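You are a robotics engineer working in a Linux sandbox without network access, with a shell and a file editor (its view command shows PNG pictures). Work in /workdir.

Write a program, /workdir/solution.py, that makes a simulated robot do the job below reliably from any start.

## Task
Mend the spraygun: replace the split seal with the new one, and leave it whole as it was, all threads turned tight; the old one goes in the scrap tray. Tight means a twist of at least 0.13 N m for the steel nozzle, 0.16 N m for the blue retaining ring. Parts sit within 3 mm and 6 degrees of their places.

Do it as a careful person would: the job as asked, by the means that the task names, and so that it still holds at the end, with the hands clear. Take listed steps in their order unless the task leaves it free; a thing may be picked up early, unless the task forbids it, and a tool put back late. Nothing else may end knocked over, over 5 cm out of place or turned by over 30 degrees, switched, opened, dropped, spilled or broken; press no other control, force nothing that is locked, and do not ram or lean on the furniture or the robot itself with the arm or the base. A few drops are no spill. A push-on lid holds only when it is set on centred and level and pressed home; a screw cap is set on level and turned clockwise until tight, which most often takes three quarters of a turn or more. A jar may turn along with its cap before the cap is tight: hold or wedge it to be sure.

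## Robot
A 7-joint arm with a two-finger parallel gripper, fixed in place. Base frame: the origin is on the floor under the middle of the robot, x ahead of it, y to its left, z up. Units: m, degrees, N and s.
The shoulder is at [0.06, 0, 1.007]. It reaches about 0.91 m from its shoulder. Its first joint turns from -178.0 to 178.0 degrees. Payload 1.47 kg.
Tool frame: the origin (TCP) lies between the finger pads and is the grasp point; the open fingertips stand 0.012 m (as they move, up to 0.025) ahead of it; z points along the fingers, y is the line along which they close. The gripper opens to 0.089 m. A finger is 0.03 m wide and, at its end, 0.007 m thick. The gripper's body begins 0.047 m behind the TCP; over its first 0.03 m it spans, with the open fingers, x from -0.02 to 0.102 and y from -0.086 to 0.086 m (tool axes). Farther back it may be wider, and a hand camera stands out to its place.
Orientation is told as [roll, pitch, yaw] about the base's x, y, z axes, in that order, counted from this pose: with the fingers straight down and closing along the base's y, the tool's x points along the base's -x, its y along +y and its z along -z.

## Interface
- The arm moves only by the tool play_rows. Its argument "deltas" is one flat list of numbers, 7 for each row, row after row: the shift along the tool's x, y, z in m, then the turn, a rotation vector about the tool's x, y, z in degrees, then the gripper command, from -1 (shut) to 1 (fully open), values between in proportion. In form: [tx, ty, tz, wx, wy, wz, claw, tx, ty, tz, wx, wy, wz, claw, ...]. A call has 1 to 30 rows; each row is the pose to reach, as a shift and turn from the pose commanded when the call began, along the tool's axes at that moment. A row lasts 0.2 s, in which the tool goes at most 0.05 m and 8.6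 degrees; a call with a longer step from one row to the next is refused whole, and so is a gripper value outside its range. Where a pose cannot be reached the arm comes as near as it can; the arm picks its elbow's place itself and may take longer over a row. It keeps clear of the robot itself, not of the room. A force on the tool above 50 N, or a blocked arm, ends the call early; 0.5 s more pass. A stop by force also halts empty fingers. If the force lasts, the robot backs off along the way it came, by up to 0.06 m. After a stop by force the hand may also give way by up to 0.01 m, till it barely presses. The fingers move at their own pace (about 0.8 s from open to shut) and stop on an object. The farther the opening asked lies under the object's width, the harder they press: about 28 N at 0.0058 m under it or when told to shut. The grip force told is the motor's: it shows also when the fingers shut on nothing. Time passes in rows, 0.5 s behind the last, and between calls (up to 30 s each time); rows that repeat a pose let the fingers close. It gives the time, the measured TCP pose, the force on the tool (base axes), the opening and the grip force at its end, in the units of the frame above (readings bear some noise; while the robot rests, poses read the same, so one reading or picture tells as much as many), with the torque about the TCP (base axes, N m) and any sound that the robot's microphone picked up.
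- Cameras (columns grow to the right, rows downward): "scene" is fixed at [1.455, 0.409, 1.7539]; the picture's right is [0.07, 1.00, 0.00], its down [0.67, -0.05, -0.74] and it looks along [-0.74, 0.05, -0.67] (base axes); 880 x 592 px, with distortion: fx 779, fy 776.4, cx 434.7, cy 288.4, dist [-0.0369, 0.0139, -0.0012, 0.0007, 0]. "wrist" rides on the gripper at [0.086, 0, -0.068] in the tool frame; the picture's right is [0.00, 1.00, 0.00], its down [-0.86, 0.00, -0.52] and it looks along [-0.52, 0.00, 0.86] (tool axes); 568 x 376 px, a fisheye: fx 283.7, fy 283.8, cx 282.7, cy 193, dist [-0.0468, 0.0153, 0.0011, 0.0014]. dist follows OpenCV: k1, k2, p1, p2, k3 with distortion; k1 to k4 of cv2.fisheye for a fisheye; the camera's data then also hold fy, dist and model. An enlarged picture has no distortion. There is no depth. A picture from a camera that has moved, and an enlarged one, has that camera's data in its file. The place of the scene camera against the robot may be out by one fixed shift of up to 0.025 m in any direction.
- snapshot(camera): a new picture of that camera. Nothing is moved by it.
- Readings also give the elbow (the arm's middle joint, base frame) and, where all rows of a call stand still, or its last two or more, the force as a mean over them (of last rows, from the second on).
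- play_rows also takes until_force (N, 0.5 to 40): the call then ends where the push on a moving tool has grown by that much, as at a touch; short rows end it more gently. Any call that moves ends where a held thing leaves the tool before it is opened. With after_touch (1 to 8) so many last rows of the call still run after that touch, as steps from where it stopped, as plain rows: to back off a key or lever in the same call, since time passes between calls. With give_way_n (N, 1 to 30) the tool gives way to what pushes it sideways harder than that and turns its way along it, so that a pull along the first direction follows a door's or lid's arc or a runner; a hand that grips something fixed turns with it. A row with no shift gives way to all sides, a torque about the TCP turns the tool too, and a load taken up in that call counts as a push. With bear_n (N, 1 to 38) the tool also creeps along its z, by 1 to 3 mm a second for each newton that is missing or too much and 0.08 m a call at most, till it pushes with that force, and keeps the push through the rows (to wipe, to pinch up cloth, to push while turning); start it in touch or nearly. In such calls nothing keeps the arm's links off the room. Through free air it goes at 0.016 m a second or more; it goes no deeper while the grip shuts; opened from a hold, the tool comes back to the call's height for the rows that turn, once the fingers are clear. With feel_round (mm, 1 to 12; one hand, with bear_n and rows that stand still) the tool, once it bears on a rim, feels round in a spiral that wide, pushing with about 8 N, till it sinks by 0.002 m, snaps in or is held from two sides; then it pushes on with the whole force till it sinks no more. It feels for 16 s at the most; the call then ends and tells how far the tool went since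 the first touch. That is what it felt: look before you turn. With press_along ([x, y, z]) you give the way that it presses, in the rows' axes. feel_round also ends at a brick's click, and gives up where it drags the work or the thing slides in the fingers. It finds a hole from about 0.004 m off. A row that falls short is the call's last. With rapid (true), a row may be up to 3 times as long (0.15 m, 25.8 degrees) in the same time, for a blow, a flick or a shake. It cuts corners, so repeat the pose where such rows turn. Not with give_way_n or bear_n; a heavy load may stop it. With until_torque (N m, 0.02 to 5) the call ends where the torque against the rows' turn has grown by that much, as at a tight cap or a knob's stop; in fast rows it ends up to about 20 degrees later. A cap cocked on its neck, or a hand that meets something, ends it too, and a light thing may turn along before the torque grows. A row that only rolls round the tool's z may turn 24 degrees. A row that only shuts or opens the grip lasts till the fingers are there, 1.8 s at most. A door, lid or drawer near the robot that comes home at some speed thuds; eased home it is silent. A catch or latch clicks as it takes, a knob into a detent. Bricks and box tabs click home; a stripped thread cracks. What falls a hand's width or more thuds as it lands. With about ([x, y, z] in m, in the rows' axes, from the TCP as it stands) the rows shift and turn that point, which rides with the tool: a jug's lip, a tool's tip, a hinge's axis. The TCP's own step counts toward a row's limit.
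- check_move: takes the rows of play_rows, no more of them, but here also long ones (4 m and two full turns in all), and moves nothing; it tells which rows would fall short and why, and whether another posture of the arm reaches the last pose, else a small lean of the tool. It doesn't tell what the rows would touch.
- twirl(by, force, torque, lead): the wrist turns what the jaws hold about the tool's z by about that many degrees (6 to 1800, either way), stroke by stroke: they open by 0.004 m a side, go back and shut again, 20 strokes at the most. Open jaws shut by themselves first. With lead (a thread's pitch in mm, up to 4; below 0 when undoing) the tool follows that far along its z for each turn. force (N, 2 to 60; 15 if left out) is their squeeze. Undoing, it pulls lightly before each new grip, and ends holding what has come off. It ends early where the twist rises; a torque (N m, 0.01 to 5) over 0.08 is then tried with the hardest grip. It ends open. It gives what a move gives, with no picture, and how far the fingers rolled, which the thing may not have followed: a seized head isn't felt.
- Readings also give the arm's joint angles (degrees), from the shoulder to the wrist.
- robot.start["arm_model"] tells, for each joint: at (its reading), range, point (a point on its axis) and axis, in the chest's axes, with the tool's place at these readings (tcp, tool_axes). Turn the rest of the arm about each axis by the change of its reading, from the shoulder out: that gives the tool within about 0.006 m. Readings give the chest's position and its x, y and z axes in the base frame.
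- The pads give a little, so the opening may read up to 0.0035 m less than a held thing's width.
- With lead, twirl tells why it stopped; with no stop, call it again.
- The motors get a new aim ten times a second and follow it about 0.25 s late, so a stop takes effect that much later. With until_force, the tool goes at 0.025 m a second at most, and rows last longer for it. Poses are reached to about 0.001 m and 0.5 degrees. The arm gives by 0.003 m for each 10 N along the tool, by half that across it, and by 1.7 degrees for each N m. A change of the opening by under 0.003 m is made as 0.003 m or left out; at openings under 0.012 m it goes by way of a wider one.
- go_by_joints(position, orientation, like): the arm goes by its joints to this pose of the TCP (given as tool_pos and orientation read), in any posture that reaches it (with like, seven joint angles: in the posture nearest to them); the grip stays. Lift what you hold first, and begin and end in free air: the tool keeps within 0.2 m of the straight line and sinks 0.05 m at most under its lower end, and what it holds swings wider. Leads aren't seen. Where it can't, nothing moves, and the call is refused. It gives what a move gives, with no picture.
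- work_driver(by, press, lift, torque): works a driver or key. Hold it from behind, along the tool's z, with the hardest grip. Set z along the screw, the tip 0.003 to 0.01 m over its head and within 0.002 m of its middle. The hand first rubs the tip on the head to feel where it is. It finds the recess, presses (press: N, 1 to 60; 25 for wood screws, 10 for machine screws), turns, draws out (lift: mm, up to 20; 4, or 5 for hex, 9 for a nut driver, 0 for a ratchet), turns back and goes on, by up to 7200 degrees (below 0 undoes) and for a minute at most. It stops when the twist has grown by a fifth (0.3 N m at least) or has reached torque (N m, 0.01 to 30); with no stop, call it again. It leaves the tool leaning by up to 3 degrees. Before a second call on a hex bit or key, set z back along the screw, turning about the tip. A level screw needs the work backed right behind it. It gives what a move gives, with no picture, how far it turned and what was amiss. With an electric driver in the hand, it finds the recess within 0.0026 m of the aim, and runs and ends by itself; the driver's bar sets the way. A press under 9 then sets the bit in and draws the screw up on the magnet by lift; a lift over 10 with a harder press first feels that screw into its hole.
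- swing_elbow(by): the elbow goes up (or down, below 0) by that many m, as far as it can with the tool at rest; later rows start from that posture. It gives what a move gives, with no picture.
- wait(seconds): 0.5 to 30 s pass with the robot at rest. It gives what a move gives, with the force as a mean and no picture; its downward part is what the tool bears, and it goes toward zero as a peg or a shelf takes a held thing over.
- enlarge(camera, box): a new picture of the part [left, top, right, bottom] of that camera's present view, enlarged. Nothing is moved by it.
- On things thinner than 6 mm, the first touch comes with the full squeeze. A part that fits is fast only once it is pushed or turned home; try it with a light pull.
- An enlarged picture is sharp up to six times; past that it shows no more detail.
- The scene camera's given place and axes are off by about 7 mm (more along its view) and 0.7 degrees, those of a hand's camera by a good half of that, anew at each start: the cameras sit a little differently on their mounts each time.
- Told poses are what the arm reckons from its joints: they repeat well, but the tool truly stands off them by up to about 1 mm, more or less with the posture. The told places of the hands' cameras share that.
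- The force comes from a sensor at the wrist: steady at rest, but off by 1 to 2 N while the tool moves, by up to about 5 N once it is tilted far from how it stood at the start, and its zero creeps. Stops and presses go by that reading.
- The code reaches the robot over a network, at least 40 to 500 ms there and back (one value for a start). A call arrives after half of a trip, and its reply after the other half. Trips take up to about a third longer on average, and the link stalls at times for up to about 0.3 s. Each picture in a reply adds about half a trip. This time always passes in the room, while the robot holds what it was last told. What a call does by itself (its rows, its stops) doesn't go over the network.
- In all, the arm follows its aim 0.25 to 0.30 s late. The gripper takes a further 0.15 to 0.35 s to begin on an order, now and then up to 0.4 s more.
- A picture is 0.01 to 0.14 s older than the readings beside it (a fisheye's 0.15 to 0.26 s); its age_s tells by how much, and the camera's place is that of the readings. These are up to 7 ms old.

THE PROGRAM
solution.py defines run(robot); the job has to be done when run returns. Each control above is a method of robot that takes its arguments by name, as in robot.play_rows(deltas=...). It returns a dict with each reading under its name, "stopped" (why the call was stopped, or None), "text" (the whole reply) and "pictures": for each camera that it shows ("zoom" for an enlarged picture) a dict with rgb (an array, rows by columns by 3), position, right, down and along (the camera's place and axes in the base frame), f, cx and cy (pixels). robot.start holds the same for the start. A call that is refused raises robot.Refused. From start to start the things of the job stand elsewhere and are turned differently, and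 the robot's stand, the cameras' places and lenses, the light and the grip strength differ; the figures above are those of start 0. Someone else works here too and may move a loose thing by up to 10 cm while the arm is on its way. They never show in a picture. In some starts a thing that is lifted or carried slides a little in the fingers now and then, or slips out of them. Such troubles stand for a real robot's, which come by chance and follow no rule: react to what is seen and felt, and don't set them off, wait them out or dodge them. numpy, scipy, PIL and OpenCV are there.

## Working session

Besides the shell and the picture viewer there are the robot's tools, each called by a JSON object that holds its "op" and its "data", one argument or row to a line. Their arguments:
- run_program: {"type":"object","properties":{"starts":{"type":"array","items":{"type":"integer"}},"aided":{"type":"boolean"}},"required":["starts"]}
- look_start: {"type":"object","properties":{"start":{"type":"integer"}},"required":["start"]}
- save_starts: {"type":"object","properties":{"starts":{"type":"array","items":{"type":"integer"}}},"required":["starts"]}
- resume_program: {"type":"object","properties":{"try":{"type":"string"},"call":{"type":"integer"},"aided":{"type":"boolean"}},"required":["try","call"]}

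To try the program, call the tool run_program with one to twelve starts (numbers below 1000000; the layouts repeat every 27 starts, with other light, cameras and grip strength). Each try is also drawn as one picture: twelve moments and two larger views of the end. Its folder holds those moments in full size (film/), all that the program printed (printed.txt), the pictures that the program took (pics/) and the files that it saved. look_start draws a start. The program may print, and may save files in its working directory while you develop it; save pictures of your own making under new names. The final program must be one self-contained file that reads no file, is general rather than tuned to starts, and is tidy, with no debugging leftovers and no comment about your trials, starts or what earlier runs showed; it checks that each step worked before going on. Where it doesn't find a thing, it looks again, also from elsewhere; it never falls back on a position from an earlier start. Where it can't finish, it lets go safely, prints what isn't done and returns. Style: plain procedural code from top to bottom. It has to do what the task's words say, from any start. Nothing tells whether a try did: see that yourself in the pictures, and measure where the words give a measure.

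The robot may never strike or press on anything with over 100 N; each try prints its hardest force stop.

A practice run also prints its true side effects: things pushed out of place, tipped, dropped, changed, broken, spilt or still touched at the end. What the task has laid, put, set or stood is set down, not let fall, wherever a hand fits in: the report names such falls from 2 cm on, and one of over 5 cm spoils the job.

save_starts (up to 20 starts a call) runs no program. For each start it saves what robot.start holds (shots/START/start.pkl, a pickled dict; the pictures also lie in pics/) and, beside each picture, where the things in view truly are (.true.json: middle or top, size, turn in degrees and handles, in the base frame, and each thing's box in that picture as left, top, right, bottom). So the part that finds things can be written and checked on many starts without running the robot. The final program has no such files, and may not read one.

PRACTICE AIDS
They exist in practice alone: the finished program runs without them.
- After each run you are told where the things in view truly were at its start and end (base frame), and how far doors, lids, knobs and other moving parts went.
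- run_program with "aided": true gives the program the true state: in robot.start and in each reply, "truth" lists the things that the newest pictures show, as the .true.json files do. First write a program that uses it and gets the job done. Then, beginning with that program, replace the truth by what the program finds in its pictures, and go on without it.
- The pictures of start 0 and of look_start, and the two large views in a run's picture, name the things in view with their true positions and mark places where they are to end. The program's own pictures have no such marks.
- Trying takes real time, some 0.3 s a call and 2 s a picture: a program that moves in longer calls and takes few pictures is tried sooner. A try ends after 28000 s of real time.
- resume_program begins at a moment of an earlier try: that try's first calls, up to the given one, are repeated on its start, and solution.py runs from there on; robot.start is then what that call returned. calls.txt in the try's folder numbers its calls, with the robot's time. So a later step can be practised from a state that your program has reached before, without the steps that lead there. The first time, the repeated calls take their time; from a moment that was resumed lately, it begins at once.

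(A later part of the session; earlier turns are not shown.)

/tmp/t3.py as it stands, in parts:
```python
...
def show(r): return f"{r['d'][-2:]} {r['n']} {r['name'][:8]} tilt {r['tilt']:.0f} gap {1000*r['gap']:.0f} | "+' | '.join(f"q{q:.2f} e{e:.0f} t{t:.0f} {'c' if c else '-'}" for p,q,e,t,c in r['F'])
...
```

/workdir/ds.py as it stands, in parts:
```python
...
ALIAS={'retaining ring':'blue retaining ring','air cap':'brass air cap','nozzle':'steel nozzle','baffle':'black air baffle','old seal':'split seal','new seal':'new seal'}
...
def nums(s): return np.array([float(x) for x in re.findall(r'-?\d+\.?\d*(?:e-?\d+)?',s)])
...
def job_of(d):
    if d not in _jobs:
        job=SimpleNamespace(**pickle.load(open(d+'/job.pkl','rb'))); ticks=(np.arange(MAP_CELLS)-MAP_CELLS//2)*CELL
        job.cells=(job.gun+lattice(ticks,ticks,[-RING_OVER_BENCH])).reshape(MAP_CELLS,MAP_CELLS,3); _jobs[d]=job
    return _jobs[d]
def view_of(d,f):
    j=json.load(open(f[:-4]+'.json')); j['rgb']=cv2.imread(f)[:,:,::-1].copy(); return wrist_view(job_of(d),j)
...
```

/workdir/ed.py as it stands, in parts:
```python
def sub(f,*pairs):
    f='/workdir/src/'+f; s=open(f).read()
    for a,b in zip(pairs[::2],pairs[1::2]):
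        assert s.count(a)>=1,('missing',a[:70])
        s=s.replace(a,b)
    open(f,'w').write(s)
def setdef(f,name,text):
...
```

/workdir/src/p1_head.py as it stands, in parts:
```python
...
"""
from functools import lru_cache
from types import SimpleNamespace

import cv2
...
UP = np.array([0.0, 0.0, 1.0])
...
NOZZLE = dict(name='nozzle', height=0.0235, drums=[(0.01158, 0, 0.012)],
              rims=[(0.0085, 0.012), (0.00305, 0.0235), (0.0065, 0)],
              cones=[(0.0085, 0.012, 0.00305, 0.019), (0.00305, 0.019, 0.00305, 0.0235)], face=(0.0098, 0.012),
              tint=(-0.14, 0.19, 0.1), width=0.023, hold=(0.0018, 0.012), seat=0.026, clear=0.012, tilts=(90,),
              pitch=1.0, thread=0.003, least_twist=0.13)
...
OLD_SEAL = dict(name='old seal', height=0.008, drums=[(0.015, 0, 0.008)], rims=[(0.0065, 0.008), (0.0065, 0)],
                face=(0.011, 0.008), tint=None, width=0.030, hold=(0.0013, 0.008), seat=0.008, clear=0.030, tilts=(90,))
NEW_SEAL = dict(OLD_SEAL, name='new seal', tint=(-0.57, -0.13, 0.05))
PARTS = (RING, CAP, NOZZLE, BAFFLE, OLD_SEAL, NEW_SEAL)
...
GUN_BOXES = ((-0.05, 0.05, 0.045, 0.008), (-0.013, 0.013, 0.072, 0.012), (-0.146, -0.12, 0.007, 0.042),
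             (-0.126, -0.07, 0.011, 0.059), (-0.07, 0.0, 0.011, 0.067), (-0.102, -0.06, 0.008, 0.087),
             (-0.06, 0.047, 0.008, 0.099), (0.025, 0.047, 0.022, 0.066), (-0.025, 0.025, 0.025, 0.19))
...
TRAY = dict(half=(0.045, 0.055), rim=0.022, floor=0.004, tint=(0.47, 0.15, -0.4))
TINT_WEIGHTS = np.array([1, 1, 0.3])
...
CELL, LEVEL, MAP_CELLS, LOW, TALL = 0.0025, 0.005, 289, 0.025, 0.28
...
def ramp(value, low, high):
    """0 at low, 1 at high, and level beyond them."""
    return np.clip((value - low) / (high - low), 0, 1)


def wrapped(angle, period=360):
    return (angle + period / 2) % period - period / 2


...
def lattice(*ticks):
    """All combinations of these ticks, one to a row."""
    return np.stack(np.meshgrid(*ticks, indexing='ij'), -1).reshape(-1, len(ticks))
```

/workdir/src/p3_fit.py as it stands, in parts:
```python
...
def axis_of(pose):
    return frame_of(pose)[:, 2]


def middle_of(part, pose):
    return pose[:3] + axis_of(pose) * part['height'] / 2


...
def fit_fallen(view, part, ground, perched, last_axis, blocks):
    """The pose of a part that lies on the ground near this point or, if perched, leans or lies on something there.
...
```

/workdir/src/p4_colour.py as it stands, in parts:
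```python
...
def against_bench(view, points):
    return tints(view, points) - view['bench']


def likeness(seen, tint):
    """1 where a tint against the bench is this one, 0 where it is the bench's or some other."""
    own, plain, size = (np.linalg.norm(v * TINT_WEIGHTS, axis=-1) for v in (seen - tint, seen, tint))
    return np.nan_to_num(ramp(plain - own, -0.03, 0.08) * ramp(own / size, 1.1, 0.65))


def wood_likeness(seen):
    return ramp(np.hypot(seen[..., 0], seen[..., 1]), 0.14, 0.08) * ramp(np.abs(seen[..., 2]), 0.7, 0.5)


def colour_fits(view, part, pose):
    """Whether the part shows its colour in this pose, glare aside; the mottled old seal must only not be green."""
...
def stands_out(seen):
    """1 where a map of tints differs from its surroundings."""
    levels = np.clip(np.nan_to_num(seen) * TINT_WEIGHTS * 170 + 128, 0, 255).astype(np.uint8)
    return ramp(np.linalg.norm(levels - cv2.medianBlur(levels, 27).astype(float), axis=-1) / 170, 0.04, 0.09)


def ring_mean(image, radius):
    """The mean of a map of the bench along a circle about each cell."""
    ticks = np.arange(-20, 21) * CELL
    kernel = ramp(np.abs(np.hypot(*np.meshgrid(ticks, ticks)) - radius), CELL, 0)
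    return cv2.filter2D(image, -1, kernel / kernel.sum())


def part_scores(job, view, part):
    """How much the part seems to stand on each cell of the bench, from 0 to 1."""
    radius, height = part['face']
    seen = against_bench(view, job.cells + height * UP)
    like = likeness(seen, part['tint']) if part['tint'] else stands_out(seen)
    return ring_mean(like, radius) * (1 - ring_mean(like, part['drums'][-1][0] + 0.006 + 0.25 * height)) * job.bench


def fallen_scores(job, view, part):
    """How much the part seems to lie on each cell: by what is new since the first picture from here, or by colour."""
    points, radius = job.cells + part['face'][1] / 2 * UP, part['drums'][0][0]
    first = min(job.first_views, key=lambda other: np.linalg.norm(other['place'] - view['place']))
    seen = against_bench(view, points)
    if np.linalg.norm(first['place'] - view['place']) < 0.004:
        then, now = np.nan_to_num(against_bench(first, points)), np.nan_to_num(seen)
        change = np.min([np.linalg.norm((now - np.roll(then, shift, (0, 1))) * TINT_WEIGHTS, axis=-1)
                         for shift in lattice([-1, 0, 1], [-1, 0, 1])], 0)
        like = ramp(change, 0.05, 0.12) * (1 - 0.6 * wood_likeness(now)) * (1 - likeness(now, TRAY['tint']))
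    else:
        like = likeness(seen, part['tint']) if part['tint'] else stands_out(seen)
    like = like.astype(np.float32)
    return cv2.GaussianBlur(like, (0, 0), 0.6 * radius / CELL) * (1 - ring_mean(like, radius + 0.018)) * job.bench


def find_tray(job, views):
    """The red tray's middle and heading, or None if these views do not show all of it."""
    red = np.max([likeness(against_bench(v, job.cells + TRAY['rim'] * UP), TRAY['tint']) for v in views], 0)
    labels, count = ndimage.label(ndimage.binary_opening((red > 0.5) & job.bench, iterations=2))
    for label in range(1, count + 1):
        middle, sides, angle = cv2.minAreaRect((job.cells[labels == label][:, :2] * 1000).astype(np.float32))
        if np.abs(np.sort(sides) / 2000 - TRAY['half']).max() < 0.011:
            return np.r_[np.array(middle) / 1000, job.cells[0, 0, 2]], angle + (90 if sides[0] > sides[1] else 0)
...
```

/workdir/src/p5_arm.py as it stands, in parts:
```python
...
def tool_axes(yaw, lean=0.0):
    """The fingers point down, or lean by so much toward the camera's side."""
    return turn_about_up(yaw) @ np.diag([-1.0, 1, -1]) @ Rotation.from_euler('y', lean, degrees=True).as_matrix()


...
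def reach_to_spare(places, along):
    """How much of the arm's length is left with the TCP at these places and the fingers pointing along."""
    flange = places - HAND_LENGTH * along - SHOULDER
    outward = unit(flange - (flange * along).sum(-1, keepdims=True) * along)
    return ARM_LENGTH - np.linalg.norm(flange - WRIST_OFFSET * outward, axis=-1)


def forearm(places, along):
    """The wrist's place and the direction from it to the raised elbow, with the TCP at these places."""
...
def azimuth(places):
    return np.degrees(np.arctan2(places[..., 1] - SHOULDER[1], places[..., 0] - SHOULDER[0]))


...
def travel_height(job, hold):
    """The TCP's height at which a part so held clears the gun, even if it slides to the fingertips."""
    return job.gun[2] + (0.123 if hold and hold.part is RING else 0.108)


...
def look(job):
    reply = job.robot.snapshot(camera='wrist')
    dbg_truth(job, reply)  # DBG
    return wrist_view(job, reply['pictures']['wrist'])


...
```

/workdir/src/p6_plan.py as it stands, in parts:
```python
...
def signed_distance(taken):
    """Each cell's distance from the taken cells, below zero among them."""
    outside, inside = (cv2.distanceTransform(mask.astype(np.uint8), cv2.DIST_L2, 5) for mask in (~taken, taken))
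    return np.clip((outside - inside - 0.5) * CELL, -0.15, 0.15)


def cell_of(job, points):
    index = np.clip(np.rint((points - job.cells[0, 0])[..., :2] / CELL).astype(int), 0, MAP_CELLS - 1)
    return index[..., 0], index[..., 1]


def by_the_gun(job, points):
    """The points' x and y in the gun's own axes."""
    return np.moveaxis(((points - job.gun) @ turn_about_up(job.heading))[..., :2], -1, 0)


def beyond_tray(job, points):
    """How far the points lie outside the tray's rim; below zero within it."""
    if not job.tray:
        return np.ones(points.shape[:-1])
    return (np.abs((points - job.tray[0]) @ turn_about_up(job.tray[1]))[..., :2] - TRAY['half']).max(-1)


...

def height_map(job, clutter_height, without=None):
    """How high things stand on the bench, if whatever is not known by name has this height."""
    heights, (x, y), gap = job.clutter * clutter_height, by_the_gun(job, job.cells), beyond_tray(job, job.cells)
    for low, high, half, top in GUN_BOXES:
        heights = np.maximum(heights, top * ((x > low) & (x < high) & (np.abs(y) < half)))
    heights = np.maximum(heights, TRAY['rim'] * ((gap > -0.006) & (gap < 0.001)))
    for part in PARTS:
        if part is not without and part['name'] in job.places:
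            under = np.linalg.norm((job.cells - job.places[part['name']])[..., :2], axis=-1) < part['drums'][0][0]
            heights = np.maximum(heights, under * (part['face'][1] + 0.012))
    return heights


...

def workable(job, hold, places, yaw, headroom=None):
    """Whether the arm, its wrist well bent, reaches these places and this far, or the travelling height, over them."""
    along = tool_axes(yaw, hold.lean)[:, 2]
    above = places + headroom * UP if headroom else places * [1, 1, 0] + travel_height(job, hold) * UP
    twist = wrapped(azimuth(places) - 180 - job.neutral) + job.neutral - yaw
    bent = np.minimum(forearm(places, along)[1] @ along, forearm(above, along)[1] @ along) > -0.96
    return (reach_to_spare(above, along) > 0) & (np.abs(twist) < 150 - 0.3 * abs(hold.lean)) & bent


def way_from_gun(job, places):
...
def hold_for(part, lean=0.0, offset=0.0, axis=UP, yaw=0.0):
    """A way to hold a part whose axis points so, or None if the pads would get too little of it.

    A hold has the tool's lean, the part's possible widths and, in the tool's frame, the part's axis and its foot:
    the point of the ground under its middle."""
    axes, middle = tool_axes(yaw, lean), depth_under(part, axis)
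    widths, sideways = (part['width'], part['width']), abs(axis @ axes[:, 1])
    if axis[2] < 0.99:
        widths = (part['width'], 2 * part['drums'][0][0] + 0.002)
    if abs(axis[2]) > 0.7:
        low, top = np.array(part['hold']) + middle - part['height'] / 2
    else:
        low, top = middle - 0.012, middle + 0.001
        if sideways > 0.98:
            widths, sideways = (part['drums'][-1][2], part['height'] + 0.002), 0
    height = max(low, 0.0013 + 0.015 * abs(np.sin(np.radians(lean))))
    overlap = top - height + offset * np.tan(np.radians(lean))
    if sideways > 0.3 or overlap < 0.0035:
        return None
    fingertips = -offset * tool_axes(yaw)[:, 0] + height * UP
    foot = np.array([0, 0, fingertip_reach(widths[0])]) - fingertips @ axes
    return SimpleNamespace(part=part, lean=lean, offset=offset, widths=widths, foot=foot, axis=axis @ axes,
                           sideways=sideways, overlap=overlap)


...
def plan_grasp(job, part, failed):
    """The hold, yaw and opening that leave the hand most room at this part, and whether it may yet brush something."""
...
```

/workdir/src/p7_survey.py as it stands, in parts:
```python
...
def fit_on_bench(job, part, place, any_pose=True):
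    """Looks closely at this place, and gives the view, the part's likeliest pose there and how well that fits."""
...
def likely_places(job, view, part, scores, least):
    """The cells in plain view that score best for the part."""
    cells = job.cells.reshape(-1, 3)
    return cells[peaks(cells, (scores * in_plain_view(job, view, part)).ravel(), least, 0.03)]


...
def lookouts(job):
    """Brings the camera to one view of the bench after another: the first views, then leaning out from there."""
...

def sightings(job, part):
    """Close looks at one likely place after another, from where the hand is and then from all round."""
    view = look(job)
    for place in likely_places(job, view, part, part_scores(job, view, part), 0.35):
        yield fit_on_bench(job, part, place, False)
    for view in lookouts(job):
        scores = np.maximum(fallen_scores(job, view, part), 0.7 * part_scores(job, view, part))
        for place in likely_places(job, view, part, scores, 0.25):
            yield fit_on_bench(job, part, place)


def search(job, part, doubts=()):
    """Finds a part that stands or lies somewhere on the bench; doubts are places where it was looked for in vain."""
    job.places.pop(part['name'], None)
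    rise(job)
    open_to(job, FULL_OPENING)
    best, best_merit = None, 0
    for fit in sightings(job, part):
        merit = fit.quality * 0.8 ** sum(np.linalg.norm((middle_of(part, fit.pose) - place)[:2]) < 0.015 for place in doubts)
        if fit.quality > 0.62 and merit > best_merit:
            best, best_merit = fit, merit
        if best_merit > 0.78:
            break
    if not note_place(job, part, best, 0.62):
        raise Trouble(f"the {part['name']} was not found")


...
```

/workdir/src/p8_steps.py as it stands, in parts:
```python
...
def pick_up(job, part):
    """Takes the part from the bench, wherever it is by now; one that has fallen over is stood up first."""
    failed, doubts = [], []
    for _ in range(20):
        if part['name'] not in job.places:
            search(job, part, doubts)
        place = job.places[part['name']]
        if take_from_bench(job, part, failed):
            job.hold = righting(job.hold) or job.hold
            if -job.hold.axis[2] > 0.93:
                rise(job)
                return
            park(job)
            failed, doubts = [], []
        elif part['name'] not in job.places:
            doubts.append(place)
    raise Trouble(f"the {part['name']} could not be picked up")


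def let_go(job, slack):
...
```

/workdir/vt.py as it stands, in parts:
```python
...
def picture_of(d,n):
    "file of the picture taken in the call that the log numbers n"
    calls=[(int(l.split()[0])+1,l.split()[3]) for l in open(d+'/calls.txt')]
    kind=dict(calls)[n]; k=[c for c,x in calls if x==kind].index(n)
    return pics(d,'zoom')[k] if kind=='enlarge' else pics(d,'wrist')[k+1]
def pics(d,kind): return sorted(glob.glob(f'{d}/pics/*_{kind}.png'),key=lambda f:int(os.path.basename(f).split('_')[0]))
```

View /workdir/v/a.png

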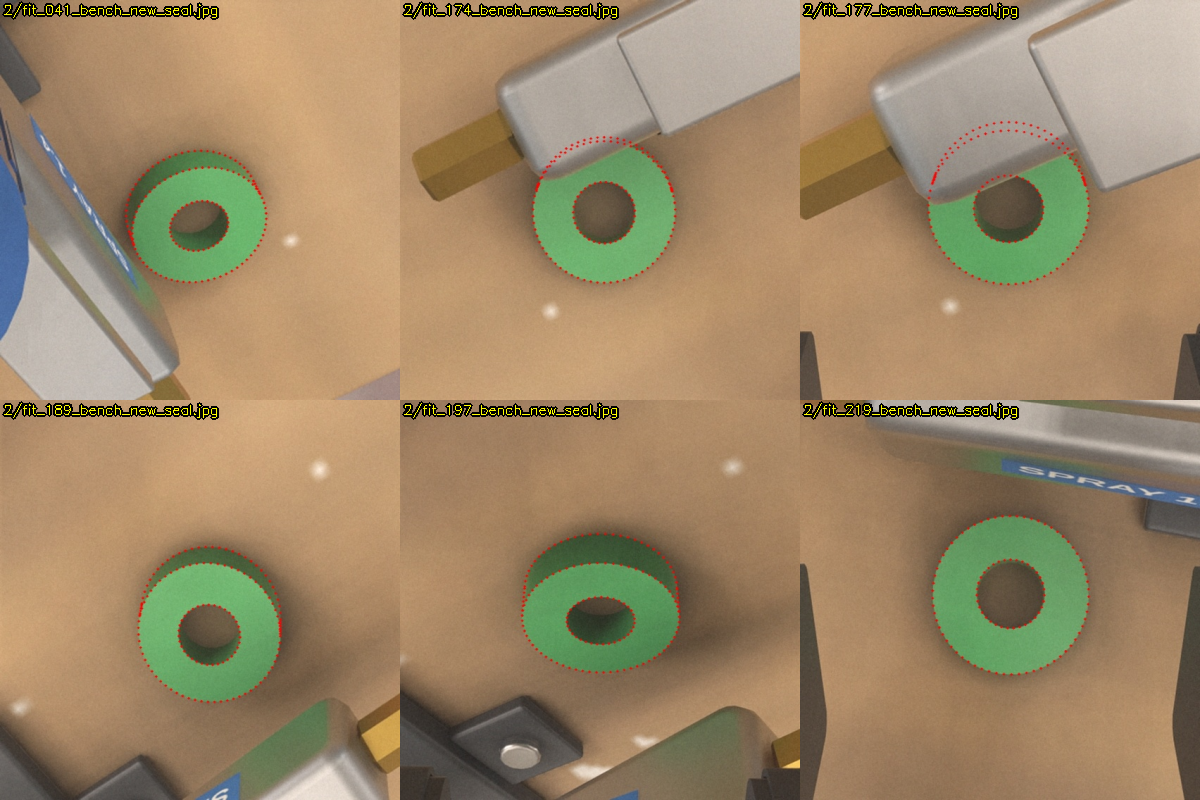

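```bash
cd /workdir; cat > /tmp/gs.py <<'EOF'
import re,glob,collections
rows=[]
for f in sorted(glob.glob('runs/*/log.txt')):
    L=open(f).read().split('\n')
    cur=None
    for i,l in enumerate(L):
        m=re.match(r'\[(\d+)\] grasp (\S+) (.*?) lean (\S+) off (\S+) (?:axis (\[.*?\]))?',l)
        if m:
            cur=(m.group(3),float(m.group(4)),float(m.group(5)),m.group(6),int(m.group(1)))
            fd=None
        if cur and 'feel_down' in l and 'take_from_bench' in l or cur and 'feel_down' in l and 'pick_up' in l:
            fd=l
        if cur and 'close_on' in l and ('take_from_bench' in l or 'pick_up' in l):
            w=float(re.search(r' w=(\S+)',L[i+1] if 'close_on' in L[i+1] else l).group(1))
            F=re.search(r'F=(\[.*?\])',l).group(1)
            z=re.search(r'p=\[.*?, .*?, (.*?)\]',l).group(1)
            z0=re.search(r'p=\[.*?, .*?, (.*?)\]',fd).group(1) if fd else None
            rows.append((f.split('/')[1],)+cur+(w,F,z0,z))
            cur=None
n0=collections.Counter()
for r in rows:
    if r[2]==0 and r[3]==0: n0[(r[1],r[6]>0.015)]+=1
    else: print(*r)
print(n0)
EOF
python3 /tmp/gs.py | cut -c1-150
```

```text
018_start27 new seal 8.0 0.0 None 169 0.0299 [0.0, 0.1, 0.3] 0.768 0.7682
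018_start42 new seal 8.0 0.0 None 177 0.0296 [-0.2, -0.4, 0.8] 0.7686 0.7687
018_start43 new seal 0.0 -0.008 None 177 0.0301 [0.4, -0.2, 0.2] 0.7666 0.7668
020_start55 retaining ring -8.0 0.0 [-0.01  1.   -0.  ] 113 0.0324 [-0.2, 0.2, 0.3] 0.7779 0.7782
020_start55 retaining ring -22.0 0.0 [ 0.93 -0.02 -0.37] 141 0.0471 [-0.1, 0.0, -0.2] 0.774 0.7741
020_start55 air cap 8.0 0.008 [ 0.95 -0.06  0.3 ] 219 0.0381 [0.1, -0.2, 0.4] 0.7699 0.7699
020_start55 air cap 16.0 0.0 [0.91 0.04 0.42] 243 0.0381 [0.2, -0.4, 0.2] 0.7692 0.7694
020_start55 air cap 8.0 0.0 [0.96 0.08 0.28] 264 0.0381 [-0.5, 0.2, 0.0] 0.7699 0.7701
020_start55 air cap 8.0 0.0 [ 0.96 -0.02  0.29] 283 0.0381 [-0.2, -0.1, 0.4] 0.7693 0.7696
020_start55 air cap -28.0 0.004 [ 0.94  0.13 -0.33] 304 0.0321 [0.3, 0.1, 0.9] 0.7722 0.7723
020_start57 retaining ring -22.0 0.0 [ 0.93  0.06 -0.37] 85 0.0489 [0.9, 0.4, 0.4] 0.773 0.7727
020_start57 air cap -28.0 0.0 [-0.8  -0.02  0.6 ] 223 0.0369 [0.5, -0.1, -0.4] 0.7706 0.7708
020_start57 nozzle -22.0 0.0 [ 0.93  0.05 -0.37] 731 0.0224 [1.4, 0.8, 0.5] 0.7701 0.7701
020_start57 old seal 0.0 -0.011 [ 0.  0. -1.] 1031 0.0299 [0.7, 0.5, -0.3] 0.7665 0.7667
020_start57 new seal 45.0 0.011 [ 0.7  -0.29  0.65] 1102 0.0 [0.5, 2.7, 2.9] 0.7698 0.7705
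020_start57 new seal 45.0 0.011 [ 0.71 -0.05  0.7 ] 1152 0.0 [0.2, 1.7, 0.8] 0.7697 0.7697
020_start57 new seal 16.0 0.011 [-0.11  0.99 -0.04] 1178 0.0081 [1.3, 0.7, 0.5] 0.7703 0.7704
020_start57 new seal 45.0 0.0 [-0.71 -0.04 -0.7 ] 1200 0.0291 [-0.5, 1.2, 0.3] 0.7693 0.7693
020_start58 new seal 28.0 0.011 [-0.1  -0.99 -0.05] 767 0.008 [-0.4, 0.0, 0.3] 0.7704 0.7707
020_start58 new seal 45.0 0.0 [-0.71  0.04 -0.71] 808 0.0296 [1.0, 0.4, 0.1] 0.7697 0.7698
020_start61 retaining ring 8.0 0.0 [-0.14 -0.99 -0.02] 99 0.0323 [0.1, 0.3, -0.2] 0.7767 0.7769
020_start61 air cap -16.0 0.0 [-0.28  0.   -0.96] 248 0.0315 [-0.1, -0.1, -0.7] 0.7711 0.7714
020_start61 nozzle -16.0 0.0 [-0.96 -0.01  0.28] 329 0.0224 [-0.3, 0.0, -0.7] 0.7695 0.7694
020_start62 nozzle -22.0 0.004 [ 0.93  0.01 -0.37] 401 0.0228 [-0.3, -1.0, -0.5] 0.7704 0.7706
020_start66 baffle -8.0 0.0 [-0.14  0.   -0.99] 660 0.0331 [0.3, -0.3, 0.0] 0.77 0.7705
020_start66 old seal -22.0 -0.008 [-0.37  0.   -0.93] 719 0.0 [0.9, 0.1, 2.9] 0.7705 0.7722
020_start66 new seal -16.0 -0.004 [-0.28  0.   -0.96] 786 0.0289 [0.0, 0.3, 2.4] 0.77 0.7713
020_start69 retaining ring -28.0 0.0 [ 0.48 -0.01  0.88] 119 0.0481 [-0.6, 1.6, -0.3] 0.7688 0.769
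020_start69 retaining ring -22.0 0.0 [ 0.93 -0.04 -0.38] 139 0.0475 [0.3, 1.2, 0.8] 0.7733 0.7735
020_start69 nozzle 16.0 0.0 [0.   1.   0.03] 363 0.0235 [1.1, 0.4, 2.3] 0.7695 0.7703
020_start69 old seal 16.0 0.004 [ 0.28  0.   -0.96] 626 0.0 [0.8, -0.6, 3.2] 0.7689 0.7709
020_start69 old seal -22.0 -0.008 [-0.37  0.   -0.93] 663 0.0 [0.3, -0.2, 3.9] 0.7699 0.7708
020_start69 old seal -22.0 -0.011 [-0.37  0.   -0.93] 681 0.0 [1.1, 0.0, 2.7] 0.7704 0.7712
020_start69 old seal 28.0 0.008 [ 0.47  0.   -0.88] 702 0.0 [0.8, 0.0, 2.9] 0.7699 0.7708
020_start69 old seal 45.0 0.011 [ 0.71  0.   -0.71] 798 0.0 [0.9, -0.3, 2.5] 0.7706 0.7701
020_start69 new seal 16.0 0.011 [ 0.28  0.   -0.96] 811 0.0 [0.1, -1.1, 4.4] 0.7693 0.771
020_start69 new seal 45.0 0.011 [ 0.71  0.   -0.71] 833 0.0 [0.9, -1.0, 2.3] 0.7693 0.7693
020_start69 new seal 28.0 0.011 [ 0.47  0.   -0.88] 894 0.0 [0.9, -1.2, 2.8] 0.7685 0.769
020_start74 air cap -28.0 -0.011 [ 0.94  0.08 -0.32] 219 0.0321 [-0.3, 0.0, 0.4] 0.7795 0.7796
020_start74 nozzle -16.0 -0.011 [-0.28  0.   -0.96] 307 0.0228 [-0.5, 0.0, 0.1] 0.7697 0.77
020_start74 baffle -8.0 0.0 [-0.14  0.   -0.99] 381 0.0336 [-0.5, 0.2, -0.1] 0.7677 0.7678
020_start74 old seal 45.0 0.008 [-0.7  -0.14 -0.7 ] 477 0.0 [-0.4, -0.5, -0.1] 0.7703 0.7704
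020_start74 new seal 0.0 -0.004 [ 0.  0. -1.] 548 0.03 [-0.4, 0.2, 0.3] 0.767 0.7672
021_start42 new seal 16.0 0.011 [ 0.28  0.   -0.96] 167 0.0 [-0.3, 0.2, 3.4] 0.7701 0.7718
021_start42 new seal -16.0 -0.011 [-0.28  0.   -0.96] 190 0.0 [-0.3, 0.0, 2.8] 0.7706 0.7715
021_start42 new seal 45.0 0.008 [ 0.71  0.   -0.71] 210 0.0 [-0.5, -0.4, 0.5] 0.7705 0.7695
021_start53 new seal 0.0 -0.004 [ 0.  0. -1.] 171 0.029 [0.0, 0.0, 0.4] 0.7671 0.7672
Counter({('nozzle', True): 32, ('new seal', True): 23, ('air cap', True): 23, ('baffle', True): 21, ('retaining ring', True): 18, ('old seal', True): 
```

```bash
cd /workdir; cp -r src src_v3; python3 - <<'EOF'
from ed import *
sub('src/p6_plan.py', "overlap = top - height + offset * np.tan(np.radians(lean))", "overlap = top - height - offset * np.tan(np.radians(lean))")
sub('src/p1_head.py', "clear=0.012, tilts=(90,),", "clear=0.012, tilts=(90, 126),")
EOF
cat ed.py vt.py ds.py; cat /tmp/t7.py | head -60; ./ev2.sh 021_start34 118 200 40 nozzle
```

```text
def sub(f,*pairs):
    f='/workdir/src/'+f; s=open(f).read()
    for a,b in zip(pairs[::2],pairs[1::2]):
        assert s.count(a)>=1,('missing',a[:70])
        s=s.replace(a,b)
    open(f,'w').write(s)
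def setdef(f,name,text):
    "replace the top-level function name by text"
    import re
    f='/workdir/src/'+f; s=open(f).read()
    m=re.search(r'^def %s\(.*?(?=^\S|\Z)'%name,s,re.S|re.M)
    # the match above stops at the next top-level line
    start=s.index('def %s('%name) if s.startswith('def %s('%name) else s.index('\ndef %s('%name)+1
    m=re.compile(r'\n(?=[^\s)])').search(s,start)
    end=m.start()+1 if m else len(s)
    open(f,'w').write(s[:start]+(text.strip('\n')+('\n\n\n' if m else '\n') if text.strip() else '')+s[end:])
import json,glob,os
for f in sorted(glob.glob('/workdir/src/p*.py')): exec(compile(open(f).read(),f,'exec'))
from mont import mont
def load(f,corr=None):
    j=json.load(open(f[:-4]+'.json')); j['rgb']=cv2.imread(f)[:,:,::-1].copy(); return make_view(j,corr)
def draw(view,shape,pose,blocks=(),im=None,col=(0,0,255)):
    im=view['rgb'][:,:,::-1].copy() if im is None else im
    p,t=outline(shape,pose,view,blocks)
    for u,v in project(view,placed(pose,p)): cv2.circle(im,(int(u*16),int(v*16)),20,col,-1,cv2.LINE_AA,4)
    return im
def picture_of(d,n):
    "file of the picture taken in the call that the log numbers n"
    calls=[(int(l.split()[0])+1,l.split()[3]) for l in open(d+'/calls.txt')]
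    kind=dict(calls)[n]; k=[c for c,x in calls if x==kind].index(n)
    return pics(d,'zoom')[k] if kind=='enlarge' else pics(d,'wrist')[k+1]
def pics(d,kind): return sorted(glob.glob(f'{d}/pics/*_{kind}.png'),key=lambda f:int(os.path.basename(f).split('_')[0]))
"dataset of bench looks with the truth: records(run glob)"
import re,glob,pickle,numpy as np
from vt import *
ALIAS={'retaining ring':'blue retaining ring','air cap':'brass air cap','nozzle':'steel nozzle','baffle':'black air baffle','old seal':'split seal','new seal':'new seal'}
BY={p['name']:p for p in PARTS}
def nums(s): return np.array([float(x) for x in re.findall(r'-?\d+\.?\d*(?:e-?\d+)?',s)])
def records(pat):
    out=[]
    for d in sorted(glob.glob('runs/'+pat)):
        T={}; calls=[(int(l.split()[0])+1,l.split()[3]) for l in open(d+'/calls.txt')]
        zooms=dict(zip([c for c,x in calls if x=='enlarge'],pics(d,'zoom')))
        for l in open(d+'/log.txt'):
            n=int(l[1:l.index(']')])
            m=re.match(r'\[\d+\] +T (.*?) (\[.*?\]) (\S+) (\S+)',l)
            if m: T[m.group(1)]=(nums(m.group(2)),float(m.group(4)) if m.group(4)!='None' else 0)
            m=re.match(r'\[\d+\] FIT bench (.*?) (\[.*?\]) d (\[.*?\]) q (\S+)',l)
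            if m and ALIAS[m.group(1)] in T and n in zooms:
                pose=nums(m.group(2)); place=pose[:3]-nums(m.group(3))/1000; c,tilt=T[ALIAS[m.group(1)]]
                out.append(dict(d=d,n=n,file=zooms[n],name=m.group(1),place=place,c=c,tilt=tilt,pose=pose,q=float(m.group(4)),gap=np.linalg.norm((c-place)[:2])))
    return out
_jobs={}
def job_of(d):
    if d not in _jobs:
        job=SimpleNamespace(**pickle.load(open(d+'/job.pkl','rb'))); ticks=(np.arange(MAP_CELLS)-MAP_CELLS//2)*CELL
        job.cells=(job.gun+lattice(ticks,ticks,[-RING_OVER_BENCH])).reshape(MAP_CELLS,MAP_CELLS,3); _jobs[d]=job
    return _jobs[d]
def view_of(d,f):
    j=json.load(open(f[:-4]+'.json')); j['rgb']=cv2.imread(f)[:,:,::-1].copy(); return wrist_view(job_of(d),j)
if __name__=='__main__':
    R=records('020_*'); import collections
    print(len(R),sorted(collections.Counter((r['name'],'pos' if r['gap']<0.02 else 'neg',r['tilt']>20 and r['gap']<0.02) for r in R).items()))
import sys,time; sys.path.insert(0,'/workdir')
from ds import *
import vt; vt.dbg=lambda *a:None
rng=np.random.default_rng(int(sys.argv[1]))
for d in rng.choice(sorted(glob.glob('runs/020_*')),int(sys.argv[2])):
    job=job_of(d); job.hold=None
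    part=PARTS[rng.choice([0,1,2,2,3,5])]; name=part['name']
    while True:
        p=job.gun+np.r_[rng.uniform(-.2,.2,2),-RING_OVER_BENCH]
        if job.bare[cell_of(job,p)] and room_map(job)[0][cell_of(job,p)]>part['drums'][0][0]: break
    tilt=rng.choice(part['tilts']); axis=axis_of(tilted(part,p,tilt,rng.uniform(0,360)))
    print(d[-2:],name,'tilt',tilt,'gunframe',np.round(by_the_gun(job,p),2),'r',round(np.linalg.norm((p-SHOULDER)[:2]),2))
    job.yaw=job.neutral
    for k in range(5):
        job.places={**{n:q for n,q in job.places.items() if n!=name},name:p}; job.part_axes[name]=axis; t=time.time()
        try: hold,yaw,opening,brush=plan_grasp(job,part,[])
        except Trouble as e: print('  ',e); break
        t1=time.time(); del job.places[name]
        job.aim=tool_place(hold,p,yaw)+0.024*UP; job.aim_axes=tool_axes(yaw,hold.lean); job.yaw=yaw
        h=righting(hold) or hold
        msg=f'   grasp lean {hold.lean} off {hold.offset} brush {brush} -> {h.lean:.0f}'
        if -h.axis[2]>0.93: print(msg,'DONE'); break
        h=with_lean(h,np.clip(h.lean,*LEAN_RANGE)); foot,y2,merit=plan_parking(job,h); near=plan_low_parking(job,h,merit-0.04)
        if near: foot,y2,way=near
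        a=tool_axes(y2,h.lean)@h.axis
        print(msg,'low' if near else 'HIGH','dist',round(np.linalg.norm(foot-p),3),'dyaw',round(y2-yaw),'tilt after',round(np.degrees(np.arccos(a[2]))),'t',round(t1-t,1),round(time.time()-t1,1))
        p=foot; job.yaw=y2; axis=UP if a[2]>0.78 else -UP if a[2]<-0.85 else unit(a*[1,1,0])
[118] FIT hand nozzle [ 0.2985 0.5224 0.9469 -0.0028 -0.0047] q 0.94
[118] parking nozzle lean 0.2 off 0.0 axis [ 0. -0. -1.] w (0.023, 0.023) [0.4284 0.5426 0.7395] -44.5379 0.1459
[119] T steel nozzle [0.297, 0.523, 0.959] -115.0 1 [0.947, 0.971]
[121] T steel nozzle [0.428, 0.544, 0.959] -115.0 0 [0.947, 0.97]
[123] . travel p=[0.4286, 0.5433, 0.8049] o=[-0.1, 0.0, -44.7] F=[-0.1, 0.2, -0.2] w=0.0 stop 7: the held thing left the tool; the commanded
[123] T steel nozzle [0.416, 0.569, 0.749] -172.0 126 [0.73, 0.769]
[123] SLIP nozzle
[130] FIT gun nozzle [0.2991 0.5218 0.8914] q 0.18
[134] FIT bench nozzle [0.4143 0.5654 0.7396] q 0.34
[135] FIT bench nozzle [0.4573 0.3372 0.7396] q 0.13
[136] FIT bench nozzle [0.5848 0.4861 0.7396] q 0.13
[137] FIT bench nozzle [0.2826 0.5685 0.7476] q 0.28
[142] FIT bench nozzle [0.1936 0.4567 0.7395] q 0.0
[143] FIT bench nozzle [0.4085 0.4569 0.7395] q 0.0
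[144] FIT bench nozzle [0.1893 0.4809 0.7395] q 0.0
[145] FIT bench nozzle [0.302 0.4695 0.7476] q 0.21
[151] FIT bench nozzle [0.4143 0.5653 0.7396] q 0.35
[152] FIT bench nozzle [0.4162 0.4661 0.7396] q 0.0
[153] FIT bench nozzle [0.1832 0.4784 0.7396] q 0.0
[154] FIT bench nozzle [0.3481 0.5205 0.7474] q 0.3
[160] FIT bench nozzle [0.4187 0.5654 0.7398] q 0.41
[161] FIT bench nozzle [0.4178 0.4645 0.7395] q 0.0
[162] FIT bench nozzle [0.3552 0.5263 0.7475] q 0.36
[163] FIT bench nozzle [0.3328 0.5038 0.7512 1.0499 1.1737] q 0.71
[169] FIT bench nozzle [0.419 0.5719 0.7398] q 0.32
[170] FIT bench nozzle [0.1976 0.4578 0.7396] q 0.0
[171] FIT bench nozzle [ 0.3494 0.4711 0.751 -1.0656 -1.104 ] q 0.79
[174] FIT gun baffle [0.2982 0.5225 0.8833] q 0.86
[177] . feel_down p=[0.2988, 0.5228, 0.9086] o=[0.1, 0.1, 110.5] F=[0.0, 0.2, -0.5] w=0.0483 
[178] . close_on p=[0.2986, 0.5229, 0.9089] o=[0.2, 0.0, 110.5] F=[-0.8, -0.1, 0.0] w=0.0335 
[182] FIT hand baffle [ 0.2988 0.5221 0.9492 -0.0009 0.0015] q 0.94
[182] parking baffle lean 0.1 off 0.0 axis [ 0. 0. -1.] w (0.034, 0.034) [0.4184 0.5426 0.7395] -204.5379 0.1469
[186] T steel nozzle [0.417, 0.569, 0.749] -173.0 126 [0.729, 0.769]
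[187] T steel nozzle [0.416, 0.569, 0.749] -172.0 126 [0.729, 0.769]
[188] . feel_down p=[0.4199, 0.5436, 0.789] o=[-0.7, -0.1, 155.5] F=[0.5, -0.2, 0.6] w=0.0335 stop 4
[188] T steel nozzle [0.417, 0.569, 0.749] -173.0 126 [0.729, 0.769]
[189] T steel nozzle [0.417, 0.569, 0.749] -174.0 125 [0.729, 0.769]
[191] FIT bench baffle [0.4308 0.5307 0.7397 0.0018 0.0017] q 0.96
[197] FIT gun old seal [0.2985 0.5224 0.8755] q 0.83
[200] . feel_down p=[0.2982, 0.5226, 0.9006] o=[0.0, 0.0, 155.5] F=[0.1, 0.2, -0.4] w=0.044 Traceback (most recent call last):
  File "<stdin>", line 2, in <module>
  File "/workdir/ed.py", line 2, in sub
    f='/workdir/src/'+f; s=open(f).read()
                           ~~~~^^^
FileNotFoundError: [Errno 2] No such file or directory: '/workdir/src/src/p6_plan.py'
```

```bash
cd /workdir; python3 - <<'EOF'
from ed import *
sub('p6_plan.py', "overlap = top - height + offset * np.tan(np.radians(lean))", "overlap = top - height - offset * np.tan(np.radians(lean))")
sub('p1_head.py', "clear=0.012, tilts=(90,),", "clear=0.012, tilts=(90, 126),")
EOF
R=runs/021_start34; python3 mont.py v/a.png 4 300 $R/fit_134_*.jpg $R/fit_151_*.jpg $R/fit_160_*.jpg $R/fit_169_*.jpg $R/fit_163_*.jpg $R/fit_171_*.jpg $R/fit_154_*.jpg $R/fit_137_*.jpg && echo ok; grep -h "FALLEN" $R/log.txt | sed -n 1,34p | cut -c1-100 | awk 'NR%2==1'
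```

```text
ok
[142] FALLEN 0.0 0.63 [0.1928 0.4606 0.7514] [-1.   -0.06  0.03]
[143] FALLEN 0.0 0.45 [0.4069 0.4599 0.7512] [-0.31  0.95  0.01]
[144] FALLEN 0.0 0.51 [0.1772 0.4851 0.7511] [-0.14  0.99 -0.  ]
[145] FALLEN 0.21 0.48 [0.307  0.4764 0.7592] [-0.04 -1.    0.01]
[151] FALLEN 0.35 0.39 [0.4153 0.5655 0.7516] [-0.   -1.    0.05]
[152] FALLEN 0.0 0.6 [0.4202 0.4591 0.7517] [-0.65 -0.76  0.05]
[153] FALLEN 0.0 0.55 [0.1778 0.4815 0.7514] [0.5  0.87 0.02]
[154] FALLEN 0.3 0.51 [0.3424 0.5118 0.7594] [-0.76 -0.65  0.01]
[160] FALLEN 0.41 0.46 [0.4191 0.5646 0.7505] [-0.52 -0.85 -0.05]
[161] FALLEN 0.0 0.52 [0.4117 0.4586 0.7519] [-0.33  0.94  0.06]
[162] FALLEN 0.36 0.56 [0.3496 0.5203 0.7598] [-0.69 -0.72  0.05]
[163] FALLEN 0.38 0.71 [0.3416 0.496  0.7511] [ 0.75 -0.67 -0.  ]
[169] FALLEN 0.32 0.38 [0.4162 0.5685 0.7518] [-0.78  0.62  0.06]
[170] FALLEN 0.0 0.54 [0.1882 0.4694 0.751 ] [-0.49 -0.87 -0.01]
[171] FALLEN 0.37 0.79 [0.3409 0.4793 0.7514] [-0.72  0.69  0.04]
[191] FALLEN 0.22 0.96 [0.4308 0.5307 0.7447] [ 0. -0.  1.]
[276] FALLEN 0.63 0.5 [0.341  0.4789 0.7528] [-0.23  0.07  0.97]
```

View /workdir/v/a.png

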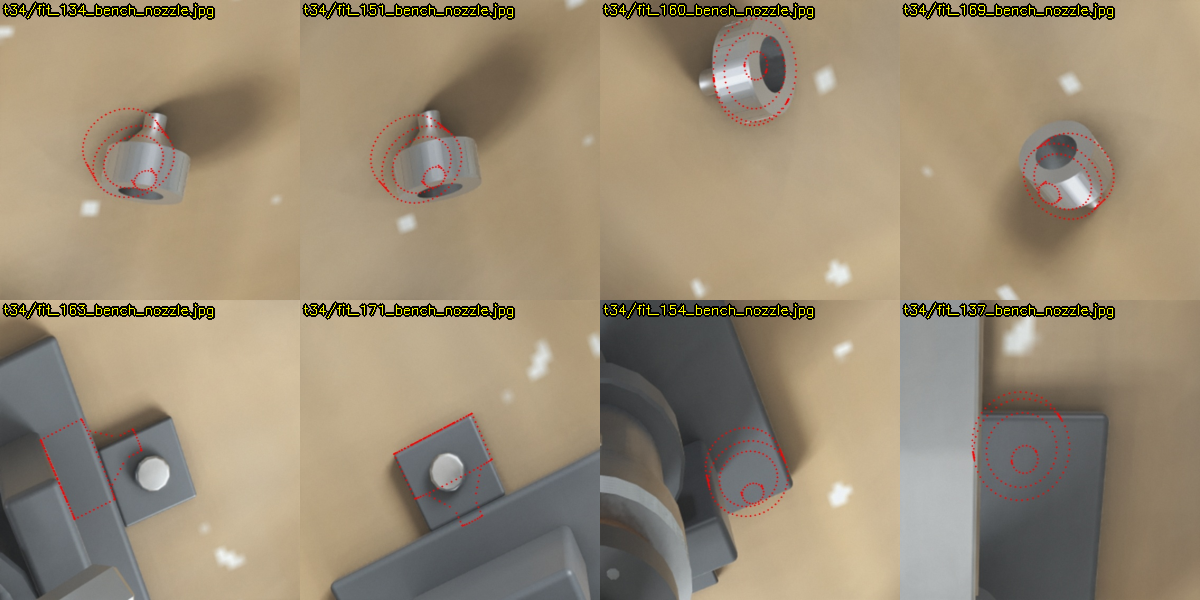

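```bash
cd /workdir; python3 - <<'EOF'
from ed import *
setdef('p4_colour.py','fallen_scores','''
def fallen_scores(job, view, part):
    """How much the part seems to lie on each cell: by what is new since the first picture from here, or by colour."""
    points, radius = job.cells + part['face'][1] / 2 * UP, part['drums'][0][0]
    first = min(job.first_views, key=lambda other: np.linalg.norm(other['place'] - view['place']))
    seen = against_bench(view, points)
    if np.linalg.norm(first['place'] - view['place']) < 0.004:
        then, now = np.nan_to_num(against_bench(first, points)), np.nan_to_num(seen)
        change = np.min([np.linalg.norm((now - np.roll(then, shift, (0, 1))) * TINT_WEIGHTS, axis=-1)
                         for shift in lattice([-1, 0, 1], [-1, 0, 1])], 0)
        like = ramp(change, 0.05, 0.12) * (1 - 0.6 * wood_likeness(now)) * (1 - likeness(now, TRAY['tint']))
    else:
        like = likeness(seen, part['tint']) if part['tint'] else stands_out(seen)
        like *= signed_distance(gun_heights(job) > 0) > 0.006
    like = like.astype(np.float32)
    return cv2.GaussianBlur(like, (0, 0), 0.6 * radius / CELL) * (1 - ring_mean(like, radius + 0.018)) * job.bench


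def seen_bare(job, view, part):
    """The cells on which the picture shows plain wood where this part would have to show."""
    wood = np.nan_to_num(wood_likeness(against_bench(view, job.cells + part['face'][1] / 2 * UP)))
    return cv2.GaussianBlur(wood, (0, 0), 0.6 * part['drums'][0][0] / CELL) > 0.92
''')
setdef('p6_plan.py','height_map','''
def gun_heights(job):
    """How high the gun and its holder stand over each cell."""
    x, y = by_the_gun(job, job.cells)
    return np.max([top * ((x > low) & (x < high) & (np.abs(y) < half)) for low, high, half, top in GUN_BOXES], 0)


def height_map(job, clutter_height, without=None):
    """How high things stand on the bench, if whatever is not known by name has this height."""
    gap = beyond_tray(job, job.cells)
    heights = np.max([job.clutter * clutter_height, gun_heights(job), TRAY['rim'] * ((gap > -0.006) & (gap < 0.001))], 0)
    for part in PARTS:
        if part is not without and part['name'] in job.places:
            under = np.linalg.norm((job.cells - job.places[part['name']])[..., :2], axis=-1) < part['drums'][0][0]
            heights = np.maximum(heights, under * (part['face'][1] + 0.012))
    return heights
''')
setdef('p6_plan.py','workable','''
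def workable(job, hold, places, yaw, headroom=None):
    """Whether the arm reaches these places and this far, or the travelling height, over them, its wrist well bent."""
    along, top = tool_axes(yaw, hold.lean)[:, 2], places * [1, 1, 0] + travel_height(job, hold) * UP
    twist = wrapped(azimuth(places) - 180 - job.neutral) + job.neutral - yaw
    bent = (forearm(np.linspace(places, top, 5), along)[1] @ along).min(0) > -0.95
    reached = reach_to_spare(places + headroom * UP if headroom else top, along) > 0
    return reached & bent & (np.abs(twist) < 150 - 0.3 * abs(hold.lean))
''')
setdef('p7_survey.py','sightings','''
def sightings(job, part):
    """Close looks at one likely place after another, from where the hand is and then from all round."""
    possible = job.bench
    for view in chain([look(job)], lookouts(job)):
        possible = possible & ~seen_bare(job, view, part)
        for place in likely_places(job, view, part, part_scores(job, view, part), 0.35):
            yield fit_on_bench(job, part, place, False)
        for place in likely_places(job, view, part, possible * fallen_scores(job, view, part), 0.25):
            yield fit_on_bench(job, part, place)
''')
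sub('p1_head.py','from functools import lru_cache\n','from functools import lru_cache\nfrom itertools import chain\n')
EOF
cat > /tmp/t8.py <<'EOF'
# offline: for every wide picture in runs with a truth for loose parts, is the true cell ever "seen bare"? and rank of true candidate
import sys; sys.path.insert(0,'/workdir')
from ds import *
import vt, collections; vt.dbg=lambda *a:None
res=collections.defaultdict(list)
for d in sorted(glob.glob('runs/020_*'))+['runs/021_start34','runs/021_start76']:
    job=job_of(d); job.places={}
    calls=[(int(l.split()[0])+1,l.split()[3]) for l in open(d+'/calls.txt')]
    wides=dict(zip([c for c,x in calls if x=='snapshot'],pics(d,'wrist')[1:]))
    T={}; ev=[]
    for l in open(d+'/log.txt'):
        n=int(l[1:l.index(']')])
        m=re.match(r'\[\d+\] +T (.*?) (\[.*?\]) (\S+) (\S+)',l)
        if m: ev.append((n,m.group(1),nums(m.group(2)),float(m.group(4)) if m.group(4)!='None' else 0))
    ns=[n for n in wides if n>40][::3][:30]
    for n in ns:
        T={e[1]:e[2:] for e in ev if e[0]<=n}; nxt={}
        for e in ev:
            if e[0]>n and e[1] not in nxt: nxt[e[1]]=e
        v=view_of(d,wides[n])
        for part in PARTS:
            a=ALIAS[part['name']]
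            if a in T and 0.73<T[a][0][2]<0.765:
                wood=np.nan_to_num(wood_likeness(against_bench(v, job.cells + part['face'][1] / 2 * UP)))
                val=cv2.GaussianBlur(wood,(0,0),0.6*part['drums'][0][0]/CELL)[cell_of(job,T[a][0])]
                res[part['name']].append((round(float(val),2),d[-11:],n,T[a][1]))
for k,r in res.items():
    r.sort(reverse=True); print(k,len(r),np.percentile([x[0] for x in r],[50,90,98]),r[:5])
EOF
time python3 /tmp/t8.py
```

```text
new seal 212 [0.14   0.22   0.3914] [(0.83, '020_start69', 631, 0.0), (0.56, '020_start58', 771, 90.0), (0.5, '020_start58', 800, 90.0), (0.49, '020_start69', 705, 0.0), (0.42, '020_start58', 748, 90.0)]
retaining ring 128 [0.1  0.19 0.22] [(0.23, '020_start61', 695, 90.0), (0.22, '020_start61', 597, 90.0), (0.22, '020_start61', 540, 90.0), (0.22, '020_start61', 503, 90.0), (0.22, '020_start61', 368, 90.0)]
air cap 156 [0.16  0.24  0.329] [(0.38, '020_start69', 297, 0.0), (0.34, '020_start57', 312, 98.0), (0.34, '020_start55', 225, 99.0), (0.33, '020_start57', 249, 99.0), (0.32, '020_start55', 287, 99.0)]
nozzle 152 [0.23 0.41 0.44] [(0.5, '020_start69', 501, 90.0), (0.5, '020_start62', 406, 90.0), (0.48, '020_start69', 417, 90.0), (0.44, '021_start34', 519, 125.0), (0.44, '020_start69', 484, 90.0)]
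baffle 46 [0.21  0.29  0.613] [(0.64, '020_start69', 770, 0.0), (0.61, '020_start69', 797, 0.0), (0.53, '020_start69', 705, 0.0), (0.32, '020_start69', 832, 0.0), (0.29, '020_start69', 657, 0.0)]
old seal 77 [0.26   0.77   0.8484] [(0.93, '020_start74', 472, 90.0), (0.89, '020_start69', 863, 0.0), (0.81, '020_start74', 492, 0.0), (0.81, '020_start69', 631, 0.0), (0.8, '020_start69', 748, 0.0)]
real	0m16.633s
user	0m13.370s
sys	0m3.142s
```

```bash
cd /workdir; python3 - <<'EOF'
from ed import *
setdef('p4_colour.py','seen_bare','''
def seen_bare(job, view, part):
    """The cells on which the picture shows plain wood where this part would show; the old seal may pass for wood."""
    wood = np.nan_to_num(wood_likeness(against_bench(view, job.cells + part['face'][1] / 2 * UP)))
    return (cv2.GaussianBlur(wood, (0, 0), 0.6 * part['drums'][0][0] / CELL) > 0.92) & (part is not OLD_SEAL)
''')
sub('p7_survey.py','if best_merit > 0.78:','if best_merit > 0.82:')
sub('p8_steps.py',"""        elif part['name'] not in job.places:
            doubts.append(place)
""","""        elif part['name'] not in job.places:
            doubts.append(place)
        if len(failed) + len(doubts) > 7:
            break
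""")
EOF
cat > /tmp/t9.py <<'EOF'
# offline: planned grasp for the new seal in all runs of 021 and 018, and the nozzle search of 021_start34
import sys,time; sys.path.insert(0,'/workdir')
from ds import *
import vt; vt.dbg=lambda *a:None
for d in sorted(glob.glob('runs/021_*')):
    job=job_of(d); job.hold=None; job.yaw=job.neutral
    if 'new seal' not in job.places: continue
    hold,yaw,opening,brush=plan_grasp(job,NEW_SEAL,[])
    print(d[-7:],np.round(by_the_gun(job,job.places['new seal']),3),'lean',hold.lean,'off',hold.offset,'overlap',round(hold.overlap,4),'yaw',round(yaw-job.neutral),opening,brush)
d='runs/021_start34'; job=job_of(d); job.places={k:v for k,v in job.places.items() if k in('new seal','retaining ring','air cap')}
for n in (134,151,160,169):
    v=view_of(d,picture_of(d,n)); t=time.time()
    p,q=fit_fallen(v,NOZZLE,np.array([0.416,0.567,0.7395]),False,UP,[]); print(n,round(q,2),middle_of(NOZZLE,p).round(4),axis_of(p).round(2),colour_fits(v,NOZZLE,p),round(time.time()-t,1))
EOF
python3 /tmp/t9.py
```

```text
start34 [-0.109 -0.046] lean 0.0 off 0.0 overlap 0.0067 yaw 150 0.046 False
start35 [-0.115 -0.058] lean 0.0 off 0.0 overlap 0.0067 yaw 150 0.046 False
start42 [-0.118 -0.024] lean 0.0 off 0.004 overlap 0.0067 yaw -8 0.046 True
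start53 [-0.041  0.08 ] lean 0.0 off -0.004 overlap 0.0067 yaw 142 0.046 False
start57 [-0.069 -0.185] lean 0.0 off 0.0 overlap 0.0067 yaw 0 0.046 False
start62 [-0.116 -0.059] lean 0.0 off 0.0 overlap 0.0067 yaw 135 0.046 False
start75 [-0.124 -0.082] lean 0.0 off 0.0 overlap 0.0067 yaw 0 0.046 False
start76 [-0.047 -0.104] lean 0.0 off 0.0 overlap 0.0067 yaw 75 0.046 False
start77 [-0.115 -0.061] lean 0.0 off 0.0 overlap 0.0067 yaw 135 0.046 False
start78 [-0.011 -0.109] lean 0.0 off 0.0 overlap 0.0067 yaw 128 0.046 False
start79 [ 0.029 -0.138] lean 0.0 off 0.0 overlap 0.0067 yaw -45 0.046 False
start80 [-0.041  0.082] lean 0.0 off 0.0 overlap 0.0067 yaw 142 0.046 False
134 0.94 [0.4169 0.5697 0.7491] [-0.4   0.7  -0.59] True 3.4
151 0.97 [0.4168 0.5695 0.749 ] [-0.39  0.7  -0.59] True 4.0
160 0.95 [0.4167 0.5695 0.749 ] [-0.4   0.7  -0.59] True 4.0
169 0.99 [0.4164 0.5701 0.749 ] [-0.4   0.7  -0.59] True 4.0
```

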